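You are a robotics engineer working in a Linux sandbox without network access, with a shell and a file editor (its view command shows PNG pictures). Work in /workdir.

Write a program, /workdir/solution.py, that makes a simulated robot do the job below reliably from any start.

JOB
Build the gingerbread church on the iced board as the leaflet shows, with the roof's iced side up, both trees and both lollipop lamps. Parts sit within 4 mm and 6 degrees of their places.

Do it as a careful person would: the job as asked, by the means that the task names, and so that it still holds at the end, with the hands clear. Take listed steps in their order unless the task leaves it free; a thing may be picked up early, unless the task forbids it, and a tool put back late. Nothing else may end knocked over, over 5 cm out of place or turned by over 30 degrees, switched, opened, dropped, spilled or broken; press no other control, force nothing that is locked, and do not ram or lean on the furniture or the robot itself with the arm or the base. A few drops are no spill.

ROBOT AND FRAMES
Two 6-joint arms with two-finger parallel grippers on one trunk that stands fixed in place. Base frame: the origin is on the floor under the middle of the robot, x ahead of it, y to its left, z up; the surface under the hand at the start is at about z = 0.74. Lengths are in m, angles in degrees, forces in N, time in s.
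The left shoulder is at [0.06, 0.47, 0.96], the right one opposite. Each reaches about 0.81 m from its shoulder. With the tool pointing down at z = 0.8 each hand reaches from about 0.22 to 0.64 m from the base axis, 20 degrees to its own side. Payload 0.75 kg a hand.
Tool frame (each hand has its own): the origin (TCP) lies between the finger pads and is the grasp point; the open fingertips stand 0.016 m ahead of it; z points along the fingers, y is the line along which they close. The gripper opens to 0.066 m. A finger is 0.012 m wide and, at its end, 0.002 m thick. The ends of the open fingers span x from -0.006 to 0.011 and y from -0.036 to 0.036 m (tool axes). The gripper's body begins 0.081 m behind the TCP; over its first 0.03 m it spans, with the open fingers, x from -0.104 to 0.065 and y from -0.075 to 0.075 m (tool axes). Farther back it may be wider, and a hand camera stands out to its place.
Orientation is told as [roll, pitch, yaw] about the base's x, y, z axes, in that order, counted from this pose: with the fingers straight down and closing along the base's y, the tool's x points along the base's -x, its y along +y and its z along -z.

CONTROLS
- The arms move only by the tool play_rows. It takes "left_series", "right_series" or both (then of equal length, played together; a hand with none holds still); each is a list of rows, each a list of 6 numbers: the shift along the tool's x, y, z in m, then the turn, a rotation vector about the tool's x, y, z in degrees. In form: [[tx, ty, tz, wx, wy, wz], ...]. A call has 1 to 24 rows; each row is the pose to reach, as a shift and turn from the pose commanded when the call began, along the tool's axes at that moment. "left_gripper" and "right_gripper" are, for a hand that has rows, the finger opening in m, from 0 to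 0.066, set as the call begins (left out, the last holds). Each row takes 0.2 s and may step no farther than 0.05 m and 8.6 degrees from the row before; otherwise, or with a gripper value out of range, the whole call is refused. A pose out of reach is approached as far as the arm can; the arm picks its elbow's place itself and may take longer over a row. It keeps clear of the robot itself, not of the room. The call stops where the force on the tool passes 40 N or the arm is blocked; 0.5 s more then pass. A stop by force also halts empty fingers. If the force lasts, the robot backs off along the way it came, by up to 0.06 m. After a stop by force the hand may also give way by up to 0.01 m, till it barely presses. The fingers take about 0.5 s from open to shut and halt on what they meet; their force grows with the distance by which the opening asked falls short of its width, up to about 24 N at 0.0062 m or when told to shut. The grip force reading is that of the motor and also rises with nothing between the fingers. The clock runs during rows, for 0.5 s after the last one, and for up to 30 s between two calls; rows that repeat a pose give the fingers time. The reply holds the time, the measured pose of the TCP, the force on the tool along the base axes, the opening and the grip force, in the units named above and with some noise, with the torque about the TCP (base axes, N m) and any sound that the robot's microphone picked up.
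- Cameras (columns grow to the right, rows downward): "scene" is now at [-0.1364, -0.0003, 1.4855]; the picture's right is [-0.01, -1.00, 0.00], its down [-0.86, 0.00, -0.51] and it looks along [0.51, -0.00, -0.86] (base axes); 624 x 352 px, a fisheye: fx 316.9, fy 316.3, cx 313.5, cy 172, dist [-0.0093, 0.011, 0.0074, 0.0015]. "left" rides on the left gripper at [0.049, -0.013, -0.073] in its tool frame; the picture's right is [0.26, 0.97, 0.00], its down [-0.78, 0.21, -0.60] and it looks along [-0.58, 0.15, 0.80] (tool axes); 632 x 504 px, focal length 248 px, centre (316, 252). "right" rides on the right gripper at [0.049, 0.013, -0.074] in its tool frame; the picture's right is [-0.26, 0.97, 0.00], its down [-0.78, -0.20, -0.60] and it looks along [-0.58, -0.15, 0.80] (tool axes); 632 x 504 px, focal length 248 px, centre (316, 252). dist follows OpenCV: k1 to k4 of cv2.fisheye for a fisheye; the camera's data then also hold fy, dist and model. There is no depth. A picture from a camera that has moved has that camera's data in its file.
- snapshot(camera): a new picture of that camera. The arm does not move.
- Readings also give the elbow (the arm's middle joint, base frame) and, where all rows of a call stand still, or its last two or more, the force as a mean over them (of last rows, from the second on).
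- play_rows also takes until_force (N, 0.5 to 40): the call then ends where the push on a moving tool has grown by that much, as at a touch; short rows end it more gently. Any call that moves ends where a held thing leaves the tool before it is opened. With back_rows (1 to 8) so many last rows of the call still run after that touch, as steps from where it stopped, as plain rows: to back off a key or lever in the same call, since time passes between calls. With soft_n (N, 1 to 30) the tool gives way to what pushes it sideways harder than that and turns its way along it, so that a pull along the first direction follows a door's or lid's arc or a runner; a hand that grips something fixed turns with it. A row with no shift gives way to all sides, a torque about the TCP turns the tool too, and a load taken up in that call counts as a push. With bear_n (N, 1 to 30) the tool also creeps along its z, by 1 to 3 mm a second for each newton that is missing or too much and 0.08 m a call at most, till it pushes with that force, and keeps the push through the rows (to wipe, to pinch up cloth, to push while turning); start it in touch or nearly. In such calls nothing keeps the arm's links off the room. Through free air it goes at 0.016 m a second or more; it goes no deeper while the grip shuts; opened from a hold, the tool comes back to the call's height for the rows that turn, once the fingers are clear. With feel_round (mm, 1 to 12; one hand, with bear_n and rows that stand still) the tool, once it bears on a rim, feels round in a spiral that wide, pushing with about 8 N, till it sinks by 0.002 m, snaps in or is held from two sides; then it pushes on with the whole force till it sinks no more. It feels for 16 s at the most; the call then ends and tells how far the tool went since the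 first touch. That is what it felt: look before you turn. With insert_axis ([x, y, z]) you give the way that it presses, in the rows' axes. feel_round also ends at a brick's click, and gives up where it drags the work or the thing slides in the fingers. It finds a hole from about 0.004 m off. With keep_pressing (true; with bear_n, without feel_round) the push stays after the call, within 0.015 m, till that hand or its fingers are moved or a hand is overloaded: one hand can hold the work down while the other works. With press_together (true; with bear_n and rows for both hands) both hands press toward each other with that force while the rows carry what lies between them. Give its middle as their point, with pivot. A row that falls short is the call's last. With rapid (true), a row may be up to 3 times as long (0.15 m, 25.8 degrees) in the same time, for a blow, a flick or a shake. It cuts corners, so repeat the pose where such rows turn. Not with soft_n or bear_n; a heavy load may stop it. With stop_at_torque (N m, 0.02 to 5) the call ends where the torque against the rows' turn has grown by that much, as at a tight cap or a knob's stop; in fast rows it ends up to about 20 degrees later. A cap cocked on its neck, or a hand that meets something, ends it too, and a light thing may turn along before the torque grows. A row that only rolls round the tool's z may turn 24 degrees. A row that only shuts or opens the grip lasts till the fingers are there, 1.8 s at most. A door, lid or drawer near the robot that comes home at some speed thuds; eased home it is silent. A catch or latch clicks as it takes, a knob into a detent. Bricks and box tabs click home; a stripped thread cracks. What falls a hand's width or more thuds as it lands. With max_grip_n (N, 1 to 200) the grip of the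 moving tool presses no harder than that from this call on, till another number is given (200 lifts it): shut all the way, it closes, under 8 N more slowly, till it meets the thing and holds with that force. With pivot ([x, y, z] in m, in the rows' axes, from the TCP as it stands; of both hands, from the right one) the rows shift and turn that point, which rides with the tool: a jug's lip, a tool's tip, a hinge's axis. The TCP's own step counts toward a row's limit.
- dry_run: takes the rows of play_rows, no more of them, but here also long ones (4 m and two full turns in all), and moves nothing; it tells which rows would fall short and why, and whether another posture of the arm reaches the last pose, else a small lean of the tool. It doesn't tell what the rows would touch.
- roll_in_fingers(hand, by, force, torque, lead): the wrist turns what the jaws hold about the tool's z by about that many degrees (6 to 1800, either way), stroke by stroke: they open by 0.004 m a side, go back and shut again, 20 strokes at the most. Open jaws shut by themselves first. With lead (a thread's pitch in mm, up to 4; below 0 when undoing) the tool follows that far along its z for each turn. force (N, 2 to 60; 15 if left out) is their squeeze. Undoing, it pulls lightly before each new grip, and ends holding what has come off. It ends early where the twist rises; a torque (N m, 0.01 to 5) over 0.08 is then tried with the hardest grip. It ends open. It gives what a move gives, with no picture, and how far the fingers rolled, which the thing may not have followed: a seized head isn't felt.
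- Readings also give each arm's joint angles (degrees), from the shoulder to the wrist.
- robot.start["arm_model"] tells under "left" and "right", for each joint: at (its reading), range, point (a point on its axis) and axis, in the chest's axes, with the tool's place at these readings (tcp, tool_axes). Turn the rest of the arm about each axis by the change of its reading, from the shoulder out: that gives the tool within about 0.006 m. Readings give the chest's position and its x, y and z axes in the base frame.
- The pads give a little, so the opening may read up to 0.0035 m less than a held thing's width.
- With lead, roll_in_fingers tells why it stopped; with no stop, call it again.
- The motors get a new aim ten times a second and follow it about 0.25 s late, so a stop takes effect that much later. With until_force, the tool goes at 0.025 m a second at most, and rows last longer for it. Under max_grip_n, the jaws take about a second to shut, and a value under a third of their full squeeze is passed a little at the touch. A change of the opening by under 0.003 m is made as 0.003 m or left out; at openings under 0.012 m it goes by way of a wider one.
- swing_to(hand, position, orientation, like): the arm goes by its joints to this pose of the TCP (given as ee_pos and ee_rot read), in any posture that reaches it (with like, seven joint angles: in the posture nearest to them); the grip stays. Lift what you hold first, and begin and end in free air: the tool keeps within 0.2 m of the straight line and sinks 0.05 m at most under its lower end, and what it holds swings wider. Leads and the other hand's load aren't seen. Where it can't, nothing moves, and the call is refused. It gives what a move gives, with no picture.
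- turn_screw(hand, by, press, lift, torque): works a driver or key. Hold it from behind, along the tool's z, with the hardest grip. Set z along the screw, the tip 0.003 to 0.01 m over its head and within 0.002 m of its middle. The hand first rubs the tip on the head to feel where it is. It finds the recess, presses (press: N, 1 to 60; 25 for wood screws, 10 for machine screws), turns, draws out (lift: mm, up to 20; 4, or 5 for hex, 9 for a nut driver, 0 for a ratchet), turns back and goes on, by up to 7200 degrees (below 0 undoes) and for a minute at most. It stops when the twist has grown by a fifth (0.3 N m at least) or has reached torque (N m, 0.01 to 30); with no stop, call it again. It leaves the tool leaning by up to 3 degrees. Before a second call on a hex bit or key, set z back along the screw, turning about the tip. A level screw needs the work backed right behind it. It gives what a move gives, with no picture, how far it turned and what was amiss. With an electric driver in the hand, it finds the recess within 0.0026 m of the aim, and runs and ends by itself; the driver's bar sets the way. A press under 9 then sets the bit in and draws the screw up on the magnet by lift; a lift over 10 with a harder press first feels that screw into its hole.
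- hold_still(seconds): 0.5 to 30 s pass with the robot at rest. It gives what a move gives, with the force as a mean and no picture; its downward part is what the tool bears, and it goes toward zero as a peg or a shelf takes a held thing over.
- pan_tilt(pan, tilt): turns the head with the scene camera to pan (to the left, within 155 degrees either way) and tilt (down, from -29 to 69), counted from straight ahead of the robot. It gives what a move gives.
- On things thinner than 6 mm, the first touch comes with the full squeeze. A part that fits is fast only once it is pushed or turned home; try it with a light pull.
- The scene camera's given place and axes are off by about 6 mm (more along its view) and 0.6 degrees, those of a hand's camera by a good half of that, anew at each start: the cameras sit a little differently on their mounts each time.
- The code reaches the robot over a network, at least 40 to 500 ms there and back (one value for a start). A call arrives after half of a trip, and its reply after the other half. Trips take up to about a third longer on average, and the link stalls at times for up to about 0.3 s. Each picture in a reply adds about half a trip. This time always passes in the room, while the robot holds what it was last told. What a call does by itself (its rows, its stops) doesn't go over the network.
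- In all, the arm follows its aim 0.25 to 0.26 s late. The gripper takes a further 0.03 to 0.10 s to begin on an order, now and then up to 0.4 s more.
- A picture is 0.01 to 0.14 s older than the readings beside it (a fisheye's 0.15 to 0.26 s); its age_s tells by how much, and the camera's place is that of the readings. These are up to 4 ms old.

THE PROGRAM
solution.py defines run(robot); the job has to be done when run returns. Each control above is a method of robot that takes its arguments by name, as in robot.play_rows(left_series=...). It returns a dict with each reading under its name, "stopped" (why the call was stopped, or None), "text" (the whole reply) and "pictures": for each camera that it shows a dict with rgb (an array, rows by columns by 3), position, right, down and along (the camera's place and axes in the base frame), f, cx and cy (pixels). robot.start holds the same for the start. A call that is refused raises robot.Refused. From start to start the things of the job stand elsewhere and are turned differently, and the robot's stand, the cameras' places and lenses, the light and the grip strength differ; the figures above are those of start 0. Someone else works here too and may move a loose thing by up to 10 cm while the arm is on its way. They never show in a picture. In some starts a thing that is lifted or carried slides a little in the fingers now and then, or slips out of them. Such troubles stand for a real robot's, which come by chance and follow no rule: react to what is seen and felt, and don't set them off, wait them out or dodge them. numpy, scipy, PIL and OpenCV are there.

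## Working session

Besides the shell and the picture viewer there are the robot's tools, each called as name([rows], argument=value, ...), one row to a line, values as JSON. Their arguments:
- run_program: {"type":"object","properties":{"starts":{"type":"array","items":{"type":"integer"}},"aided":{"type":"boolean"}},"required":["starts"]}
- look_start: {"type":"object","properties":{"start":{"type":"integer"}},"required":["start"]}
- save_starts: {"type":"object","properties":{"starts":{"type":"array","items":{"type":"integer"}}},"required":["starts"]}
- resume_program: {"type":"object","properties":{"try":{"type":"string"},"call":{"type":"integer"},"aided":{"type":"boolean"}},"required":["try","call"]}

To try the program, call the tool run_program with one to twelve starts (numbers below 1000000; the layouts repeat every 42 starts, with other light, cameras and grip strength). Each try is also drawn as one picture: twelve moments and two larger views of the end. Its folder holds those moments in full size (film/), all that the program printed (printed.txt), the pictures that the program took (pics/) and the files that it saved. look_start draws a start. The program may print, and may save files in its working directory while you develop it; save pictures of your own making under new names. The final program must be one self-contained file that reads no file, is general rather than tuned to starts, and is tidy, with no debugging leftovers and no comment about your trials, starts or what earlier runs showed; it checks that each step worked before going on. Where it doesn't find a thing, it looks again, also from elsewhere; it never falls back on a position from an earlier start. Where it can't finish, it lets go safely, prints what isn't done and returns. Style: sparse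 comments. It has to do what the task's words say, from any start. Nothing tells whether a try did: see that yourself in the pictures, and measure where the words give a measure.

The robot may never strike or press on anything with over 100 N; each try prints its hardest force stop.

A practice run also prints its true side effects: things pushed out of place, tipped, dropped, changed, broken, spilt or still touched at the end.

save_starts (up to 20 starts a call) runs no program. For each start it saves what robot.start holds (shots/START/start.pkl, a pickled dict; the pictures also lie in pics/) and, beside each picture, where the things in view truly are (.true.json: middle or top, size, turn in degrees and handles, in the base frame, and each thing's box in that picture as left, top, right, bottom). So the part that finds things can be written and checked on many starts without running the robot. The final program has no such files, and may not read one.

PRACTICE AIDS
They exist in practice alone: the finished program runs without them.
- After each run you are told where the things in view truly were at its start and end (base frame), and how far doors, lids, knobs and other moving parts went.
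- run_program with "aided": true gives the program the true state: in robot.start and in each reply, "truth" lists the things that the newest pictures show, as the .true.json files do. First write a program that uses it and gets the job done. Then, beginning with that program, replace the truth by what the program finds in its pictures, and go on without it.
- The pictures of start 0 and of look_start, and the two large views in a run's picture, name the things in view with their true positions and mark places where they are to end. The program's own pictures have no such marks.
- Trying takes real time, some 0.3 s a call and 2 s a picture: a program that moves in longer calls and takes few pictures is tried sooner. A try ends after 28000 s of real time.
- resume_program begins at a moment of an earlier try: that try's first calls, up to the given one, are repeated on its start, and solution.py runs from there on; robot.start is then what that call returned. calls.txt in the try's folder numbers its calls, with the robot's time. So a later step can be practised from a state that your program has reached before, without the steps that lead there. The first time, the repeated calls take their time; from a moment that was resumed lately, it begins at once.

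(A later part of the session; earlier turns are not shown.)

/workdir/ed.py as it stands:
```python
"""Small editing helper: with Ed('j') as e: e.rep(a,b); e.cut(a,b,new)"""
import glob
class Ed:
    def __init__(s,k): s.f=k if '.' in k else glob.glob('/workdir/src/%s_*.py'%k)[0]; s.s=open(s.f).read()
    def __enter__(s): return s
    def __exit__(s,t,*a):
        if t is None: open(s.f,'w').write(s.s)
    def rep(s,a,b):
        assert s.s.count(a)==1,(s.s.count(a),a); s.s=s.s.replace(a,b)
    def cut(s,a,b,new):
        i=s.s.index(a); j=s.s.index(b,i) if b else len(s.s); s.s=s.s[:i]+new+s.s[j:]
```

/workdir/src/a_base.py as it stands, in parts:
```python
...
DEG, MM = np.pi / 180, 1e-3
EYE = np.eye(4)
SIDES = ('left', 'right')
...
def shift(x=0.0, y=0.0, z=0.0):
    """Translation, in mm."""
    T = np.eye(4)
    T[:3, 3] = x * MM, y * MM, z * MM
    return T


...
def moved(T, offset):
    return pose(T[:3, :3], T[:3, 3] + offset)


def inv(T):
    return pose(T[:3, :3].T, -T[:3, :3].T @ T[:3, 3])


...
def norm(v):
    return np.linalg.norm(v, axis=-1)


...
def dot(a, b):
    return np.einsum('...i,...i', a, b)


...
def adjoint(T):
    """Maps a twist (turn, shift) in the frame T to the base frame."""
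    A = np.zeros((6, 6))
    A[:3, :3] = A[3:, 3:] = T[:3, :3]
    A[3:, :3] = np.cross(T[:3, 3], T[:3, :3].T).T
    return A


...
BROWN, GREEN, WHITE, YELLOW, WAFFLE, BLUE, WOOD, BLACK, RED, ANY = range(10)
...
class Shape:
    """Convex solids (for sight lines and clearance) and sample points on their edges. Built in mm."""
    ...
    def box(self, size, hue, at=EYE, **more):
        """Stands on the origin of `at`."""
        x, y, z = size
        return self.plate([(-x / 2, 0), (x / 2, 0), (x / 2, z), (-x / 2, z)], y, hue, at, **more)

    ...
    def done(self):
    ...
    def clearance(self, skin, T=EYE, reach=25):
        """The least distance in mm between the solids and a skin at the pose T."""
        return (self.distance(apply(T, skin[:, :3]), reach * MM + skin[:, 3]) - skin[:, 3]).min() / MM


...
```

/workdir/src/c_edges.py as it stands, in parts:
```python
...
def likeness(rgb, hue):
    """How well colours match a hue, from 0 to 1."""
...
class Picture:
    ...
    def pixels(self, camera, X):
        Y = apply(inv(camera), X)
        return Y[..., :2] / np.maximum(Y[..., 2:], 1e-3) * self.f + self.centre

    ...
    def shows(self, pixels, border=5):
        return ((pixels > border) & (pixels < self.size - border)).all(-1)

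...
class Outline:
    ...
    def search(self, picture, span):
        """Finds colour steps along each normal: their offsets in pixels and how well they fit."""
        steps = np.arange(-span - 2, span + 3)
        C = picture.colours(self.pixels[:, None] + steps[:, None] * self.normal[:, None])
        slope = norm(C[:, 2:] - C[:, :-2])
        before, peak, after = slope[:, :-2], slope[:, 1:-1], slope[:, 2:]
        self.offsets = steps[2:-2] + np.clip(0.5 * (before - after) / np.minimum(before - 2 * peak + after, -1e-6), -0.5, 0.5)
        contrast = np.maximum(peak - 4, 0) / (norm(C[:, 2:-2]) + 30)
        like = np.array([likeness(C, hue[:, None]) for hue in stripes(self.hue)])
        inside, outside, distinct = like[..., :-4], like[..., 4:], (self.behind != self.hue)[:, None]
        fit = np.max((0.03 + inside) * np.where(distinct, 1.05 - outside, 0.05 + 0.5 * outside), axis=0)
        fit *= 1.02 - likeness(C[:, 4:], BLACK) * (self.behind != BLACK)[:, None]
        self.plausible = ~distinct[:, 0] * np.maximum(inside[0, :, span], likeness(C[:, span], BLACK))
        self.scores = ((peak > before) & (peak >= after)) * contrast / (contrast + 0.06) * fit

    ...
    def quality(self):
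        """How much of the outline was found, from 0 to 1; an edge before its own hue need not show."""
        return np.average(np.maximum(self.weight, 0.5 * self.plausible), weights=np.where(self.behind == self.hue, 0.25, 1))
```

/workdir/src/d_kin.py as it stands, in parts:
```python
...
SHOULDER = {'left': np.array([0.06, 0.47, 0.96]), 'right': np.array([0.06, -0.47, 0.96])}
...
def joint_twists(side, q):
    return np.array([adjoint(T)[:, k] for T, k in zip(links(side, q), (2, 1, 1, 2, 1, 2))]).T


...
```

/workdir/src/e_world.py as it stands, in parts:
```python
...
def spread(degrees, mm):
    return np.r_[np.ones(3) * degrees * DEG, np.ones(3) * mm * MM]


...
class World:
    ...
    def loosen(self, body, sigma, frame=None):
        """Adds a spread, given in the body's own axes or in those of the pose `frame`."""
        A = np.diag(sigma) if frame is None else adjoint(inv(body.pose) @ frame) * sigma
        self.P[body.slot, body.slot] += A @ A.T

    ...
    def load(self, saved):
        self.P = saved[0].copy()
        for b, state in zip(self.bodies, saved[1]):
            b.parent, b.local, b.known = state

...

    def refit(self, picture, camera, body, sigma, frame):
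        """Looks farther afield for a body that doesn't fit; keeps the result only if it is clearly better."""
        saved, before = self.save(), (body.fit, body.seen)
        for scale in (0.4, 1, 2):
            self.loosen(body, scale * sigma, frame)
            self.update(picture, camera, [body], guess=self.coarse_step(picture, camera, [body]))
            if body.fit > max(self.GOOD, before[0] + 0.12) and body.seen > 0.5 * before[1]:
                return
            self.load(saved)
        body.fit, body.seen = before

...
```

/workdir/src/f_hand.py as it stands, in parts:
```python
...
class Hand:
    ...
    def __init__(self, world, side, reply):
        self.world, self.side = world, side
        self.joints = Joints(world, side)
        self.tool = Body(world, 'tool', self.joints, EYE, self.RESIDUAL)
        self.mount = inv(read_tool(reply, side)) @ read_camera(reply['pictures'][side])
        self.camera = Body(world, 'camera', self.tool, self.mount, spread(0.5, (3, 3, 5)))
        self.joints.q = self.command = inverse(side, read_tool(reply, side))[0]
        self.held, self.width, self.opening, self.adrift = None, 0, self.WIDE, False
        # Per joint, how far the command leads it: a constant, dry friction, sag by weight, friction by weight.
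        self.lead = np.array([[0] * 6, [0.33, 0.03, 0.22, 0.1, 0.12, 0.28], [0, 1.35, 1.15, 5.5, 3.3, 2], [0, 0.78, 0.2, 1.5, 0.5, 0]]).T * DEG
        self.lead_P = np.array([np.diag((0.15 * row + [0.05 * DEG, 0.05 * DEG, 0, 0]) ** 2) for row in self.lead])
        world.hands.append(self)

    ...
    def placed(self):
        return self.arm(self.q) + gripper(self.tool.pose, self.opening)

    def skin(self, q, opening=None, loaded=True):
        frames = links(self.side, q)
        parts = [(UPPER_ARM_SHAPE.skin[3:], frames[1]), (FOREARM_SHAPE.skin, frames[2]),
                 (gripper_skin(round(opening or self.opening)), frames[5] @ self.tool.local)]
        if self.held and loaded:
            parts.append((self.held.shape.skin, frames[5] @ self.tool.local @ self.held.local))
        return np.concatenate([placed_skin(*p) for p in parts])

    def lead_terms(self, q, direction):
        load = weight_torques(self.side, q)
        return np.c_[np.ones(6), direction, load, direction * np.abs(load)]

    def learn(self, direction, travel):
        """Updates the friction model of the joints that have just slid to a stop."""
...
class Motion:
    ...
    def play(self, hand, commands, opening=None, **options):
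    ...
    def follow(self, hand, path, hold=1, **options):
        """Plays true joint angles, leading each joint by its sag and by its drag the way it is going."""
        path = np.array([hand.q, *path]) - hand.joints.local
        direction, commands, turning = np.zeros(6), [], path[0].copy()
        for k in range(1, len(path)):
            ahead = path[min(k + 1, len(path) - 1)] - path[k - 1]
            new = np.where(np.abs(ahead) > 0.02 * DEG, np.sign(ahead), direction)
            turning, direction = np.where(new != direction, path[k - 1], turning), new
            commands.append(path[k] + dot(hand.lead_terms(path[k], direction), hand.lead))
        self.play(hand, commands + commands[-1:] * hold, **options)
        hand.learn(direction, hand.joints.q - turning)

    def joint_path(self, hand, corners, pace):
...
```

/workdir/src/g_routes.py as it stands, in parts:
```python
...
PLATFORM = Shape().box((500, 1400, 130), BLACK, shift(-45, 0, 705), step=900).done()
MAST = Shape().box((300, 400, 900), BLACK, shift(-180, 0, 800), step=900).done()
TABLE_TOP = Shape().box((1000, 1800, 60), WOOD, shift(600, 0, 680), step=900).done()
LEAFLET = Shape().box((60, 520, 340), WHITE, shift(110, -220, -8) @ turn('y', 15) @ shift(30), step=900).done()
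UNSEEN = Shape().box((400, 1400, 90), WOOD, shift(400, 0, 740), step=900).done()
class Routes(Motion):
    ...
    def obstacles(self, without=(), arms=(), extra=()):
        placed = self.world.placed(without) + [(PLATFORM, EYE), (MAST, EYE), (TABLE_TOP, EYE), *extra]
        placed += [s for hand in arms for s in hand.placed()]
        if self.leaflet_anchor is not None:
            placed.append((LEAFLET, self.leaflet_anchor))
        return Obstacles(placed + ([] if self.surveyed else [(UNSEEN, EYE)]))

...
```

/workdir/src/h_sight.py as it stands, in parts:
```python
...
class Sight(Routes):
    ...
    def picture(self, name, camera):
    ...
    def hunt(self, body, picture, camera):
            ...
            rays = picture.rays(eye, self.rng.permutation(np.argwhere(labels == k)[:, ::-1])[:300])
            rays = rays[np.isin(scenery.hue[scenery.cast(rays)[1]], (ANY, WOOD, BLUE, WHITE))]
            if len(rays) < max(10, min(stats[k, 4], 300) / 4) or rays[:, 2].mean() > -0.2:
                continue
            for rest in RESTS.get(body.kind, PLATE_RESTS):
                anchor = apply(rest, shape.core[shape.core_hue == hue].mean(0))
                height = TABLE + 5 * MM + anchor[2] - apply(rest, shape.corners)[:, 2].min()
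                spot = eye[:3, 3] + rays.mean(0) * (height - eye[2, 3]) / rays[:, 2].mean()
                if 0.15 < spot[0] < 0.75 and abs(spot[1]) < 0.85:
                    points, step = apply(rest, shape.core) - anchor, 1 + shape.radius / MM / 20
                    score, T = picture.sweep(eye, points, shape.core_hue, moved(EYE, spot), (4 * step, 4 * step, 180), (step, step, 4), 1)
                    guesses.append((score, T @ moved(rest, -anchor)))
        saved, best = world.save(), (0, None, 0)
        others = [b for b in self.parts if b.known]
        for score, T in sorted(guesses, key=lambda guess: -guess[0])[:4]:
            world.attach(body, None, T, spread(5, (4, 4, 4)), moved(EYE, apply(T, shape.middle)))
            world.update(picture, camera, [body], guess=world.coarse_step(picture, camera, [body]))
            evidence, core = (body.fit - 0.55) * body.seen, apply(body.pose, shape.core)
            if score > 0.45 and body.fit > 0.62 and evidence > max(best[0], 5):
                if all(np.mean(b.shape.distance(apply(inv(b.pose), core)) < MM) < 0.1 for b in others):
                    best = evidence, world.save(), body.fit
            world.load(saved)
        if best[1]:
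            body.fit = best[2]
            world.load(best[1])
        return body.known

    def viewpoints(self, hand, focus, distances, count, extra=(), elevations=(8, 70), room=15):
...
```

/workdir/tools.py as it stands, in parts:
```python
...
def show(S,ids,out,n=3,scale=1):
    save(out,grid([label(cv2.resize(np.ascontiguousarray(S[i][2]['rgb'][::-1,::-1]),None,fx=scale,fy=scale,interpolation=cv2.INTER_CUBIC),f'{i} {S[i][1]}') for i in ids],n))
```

View /workdir/tmp/a.png

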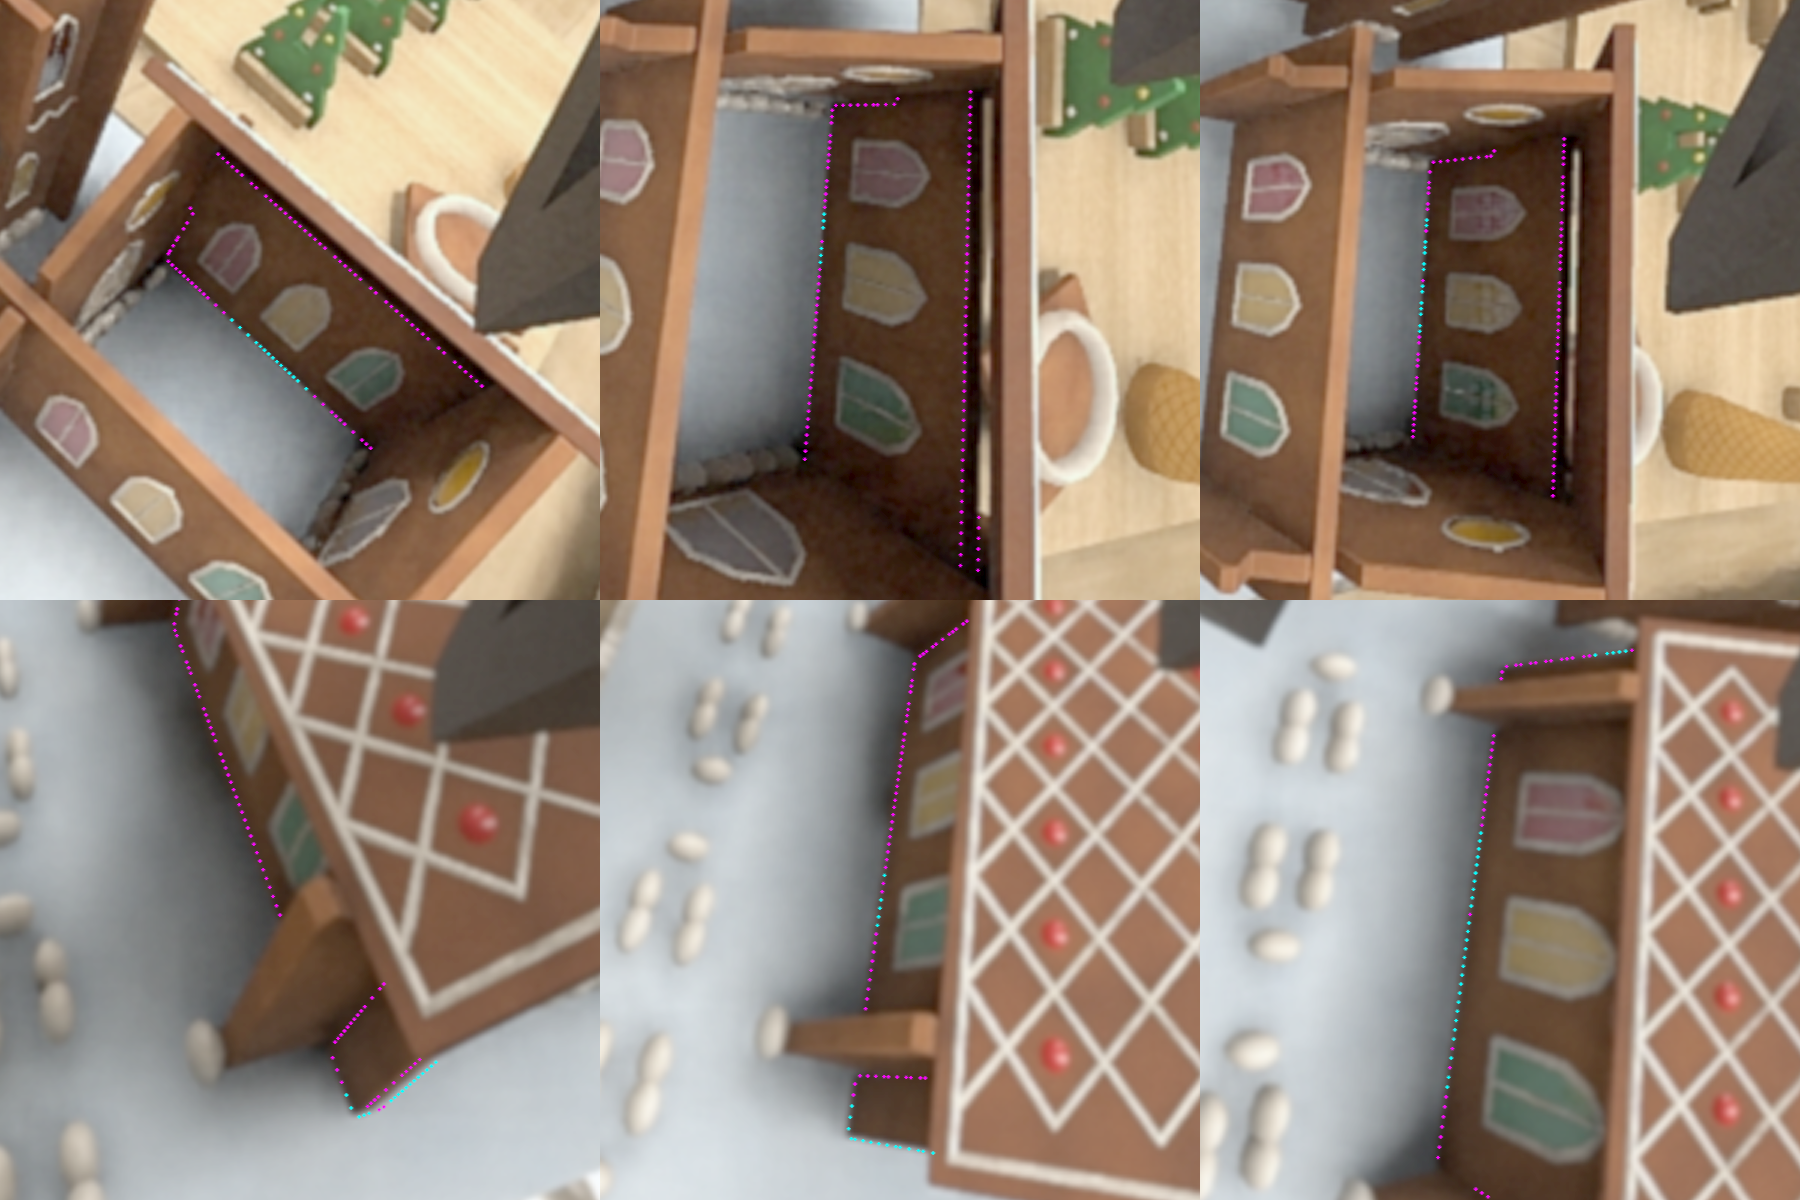

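```bash
cd /workdir && mkdir -p bak && cp -r src bak/src_032 && sed -n 1,30p src/a_base.py && python3 - <<'E'
from ed import Ed
with Ed('c') as e:
    e.rep("""        fit *= 1.02 - likeness(C[:, 4:], BLACK) * (self.behind != BLACK)[:, None]
        self.plausible = ~distinct[:, 0] * np.maximum(inside[0, :, span], likeness(C[:, span], BLACK))
""","""        black = likeness(C, BLACK)
        fit *= 1.02 - black[:, 4:] * (self.behind != BLACK)[:, None]
        dark = np.maximum(np.clip((48 - C[:, span].max(1)) / 15, 0, 1), black[:, span + 4] * (self.behind != BLACK))
        self.plausible = np.maximum(dark, ~distinct[:, 0] * np.maximum(inside[0, :, span], black[:, span]))
""")
    e.rep("an edge before its own hue need not show.","an edge in the dark or before its own hue need not show.")
with Ed('e') as e:
    e.rep("""    def refit(self, picture, camera, body, sigma, frame):
        \"\"\"Looks farther afield for a body that doesn't fit; keeps the result only if it is clearly better.\"\"\"
""","""    def overlap(self, body, T):
        \"\"\"How deep, in mm, the body at the pose T would be in its parent or in what else stands on that.\"\"\"
        others = [b for b in self.bodies if body.parent in (b, b.parent) and b is not body and b.shape and b.known]
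        return -min((min(b.shape.clearance(body.shape.skin, inv(b.pose) @ T, 1), body.shape.clearance(b.shape.skin, inv(T) @ b.pose, 1))
                     for b in others if body.parent), default=0)

    def refit(self, picture, camera, body, sigma, frame):
        \"\"\"Looks farther afield for a body that doesn't fit; keeps the result only if it is possible and clearly better.\"\"\"
""")
    e.rep("""and body.seen > 0.5 * before[1]:""","""and body.seen > 0.5 * before[1] and self.overlap(body, body.pose) < 1.6:""")
with Ed('f') as e:
    e.rep("""self.held, self.width, self.opening, self.adrift = None, 0, self.WIDE, False""","""self.held, self.width, self.opening, self.adrift, self.direction = None, 0, self.WIDE, False, np.zeros(6)""")
    e.rep("""        hand.learn(direction, hand.joints.q - turning)
""","""        hand.direction = direction
        hand.learn(direction, hand.joints.q - turning)

    def creep(self, hand, point, twist):
        \"\"\"A fine turn and shift about a point, in which no stiff joint reverses. Returns how far, in mm, it stayed too high.\"\"\"
        J, weights = adjoint(moved(EYE, -point)) @ joint_twists(hand.side, hand.q), np.r_[15, 15, 50, np.ones(3) / MM]
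        forth, back = (np.r_[sign * hand.direction[:3] > 0, 1, 1, 1] for sign in (1, -1))
        forth[1] = 1
        damping = np.diag([5, 0.3, 2, 0.8, 0.8, 0.3]) / DEG
        step = lsq_linear(np.r_[weights[:, None] * J, damping], np.r_[weights * twist, np.zeros(6)], (-1e-9 - back, forth), 'bvls').x
        before, turned = hand.q, np.where(np.abs(step) > 0.03 * DEG, np.sign(step) - hand.direction, 0)
        slack = dot(hand.lead_terms(hand.joints.q, turned) - hand.lead_terms(hand.joints.q, 0 * turned), hand.lead)
        hand.direction = hand.direction + turned
        self.play(hand, [hand.command + t * (step + 0.85 * slack) for t in (0.6, 1)])
        return J[5] @ (hand.q - before - step) / MM
""")
with Ed('g') as e:
    e.rep("""MAST = Shape().box((300, 400, 900), BLACK, shift(-180, 0, 800), step=900).done()
""","""MAST = Shape().box((300, 400, 900), BLACK, shift(-180, 0, 800), step=900).done()
ARM_BASE = Shape().box((210, 210, 90), BLACK, shift(z=-135), step=900).box((110, 110, 70), BLACK, shift(z=-45), step=900).done()
""")
    e.rep("""        placed += [s for hand in arms for s in hand.placed()]
""","""        placed += [(ARM_BASE, moved(EYE, SHOULDER[side])) for side in SIDES] + [s for hand in arms for s in hand.placed()]
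""")
with Ed('f') as e:
    e.rep("UPPER_ARM_SHAPE.skin[3:]","UPPER_ARM_SHAPE.skin[5:]")
with Ed('h') as e:
    e.rep("""if 0.15 < spot[0] < 0.75 and abs(spot[1]) < 0.85:""","""if 0.15 < spot[0] < 0.75 and abs(spot[1]) < 0.85 and norm(spot - eye[:3, 3]) < 0.45:""")
    e.rep("""            if score > 0.45 and body.fit > 0.62 and evidence > max(best[0], 5):
""","""            if score > 0.45 and body.fit > 0.62 and evidence > max(best[0], 5) and picture.shows(picture.pixels(eye, core)).all():
""")
    e.rep("""            world.load(best[1])
""","""            world.load(best[1])
            world.loosen(body, spread(3, 3), moved(EYE, body.middle))
""")
E
```

```text
"""Builds the gingerbread church: model-based vision, a two-arm grasp planner and a joint-space servo."""
import contextlib
import functools
import itertools

import cv2
import numpy as np
from scipy.sparse.csgraph import shortest_path
from scipy.spatial.transform import Rotation

DEG, MM = np.pi / 180, 1e-3
EYE = np.eye(4)
SIDES = ('left', 'right')
TABLE = 0.74


class Failed(Exception):
    """A step did not work."""


# ---------------------------------------------------------------- poses

def shift(x=0.0, y=0.0, z=0.0):
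    """Translation, in mm."""
    T = np.eye(4)
    T[:3, 3] = x * MM, y * MM, z * MM
    return T


def turn(axis, degrees):
```

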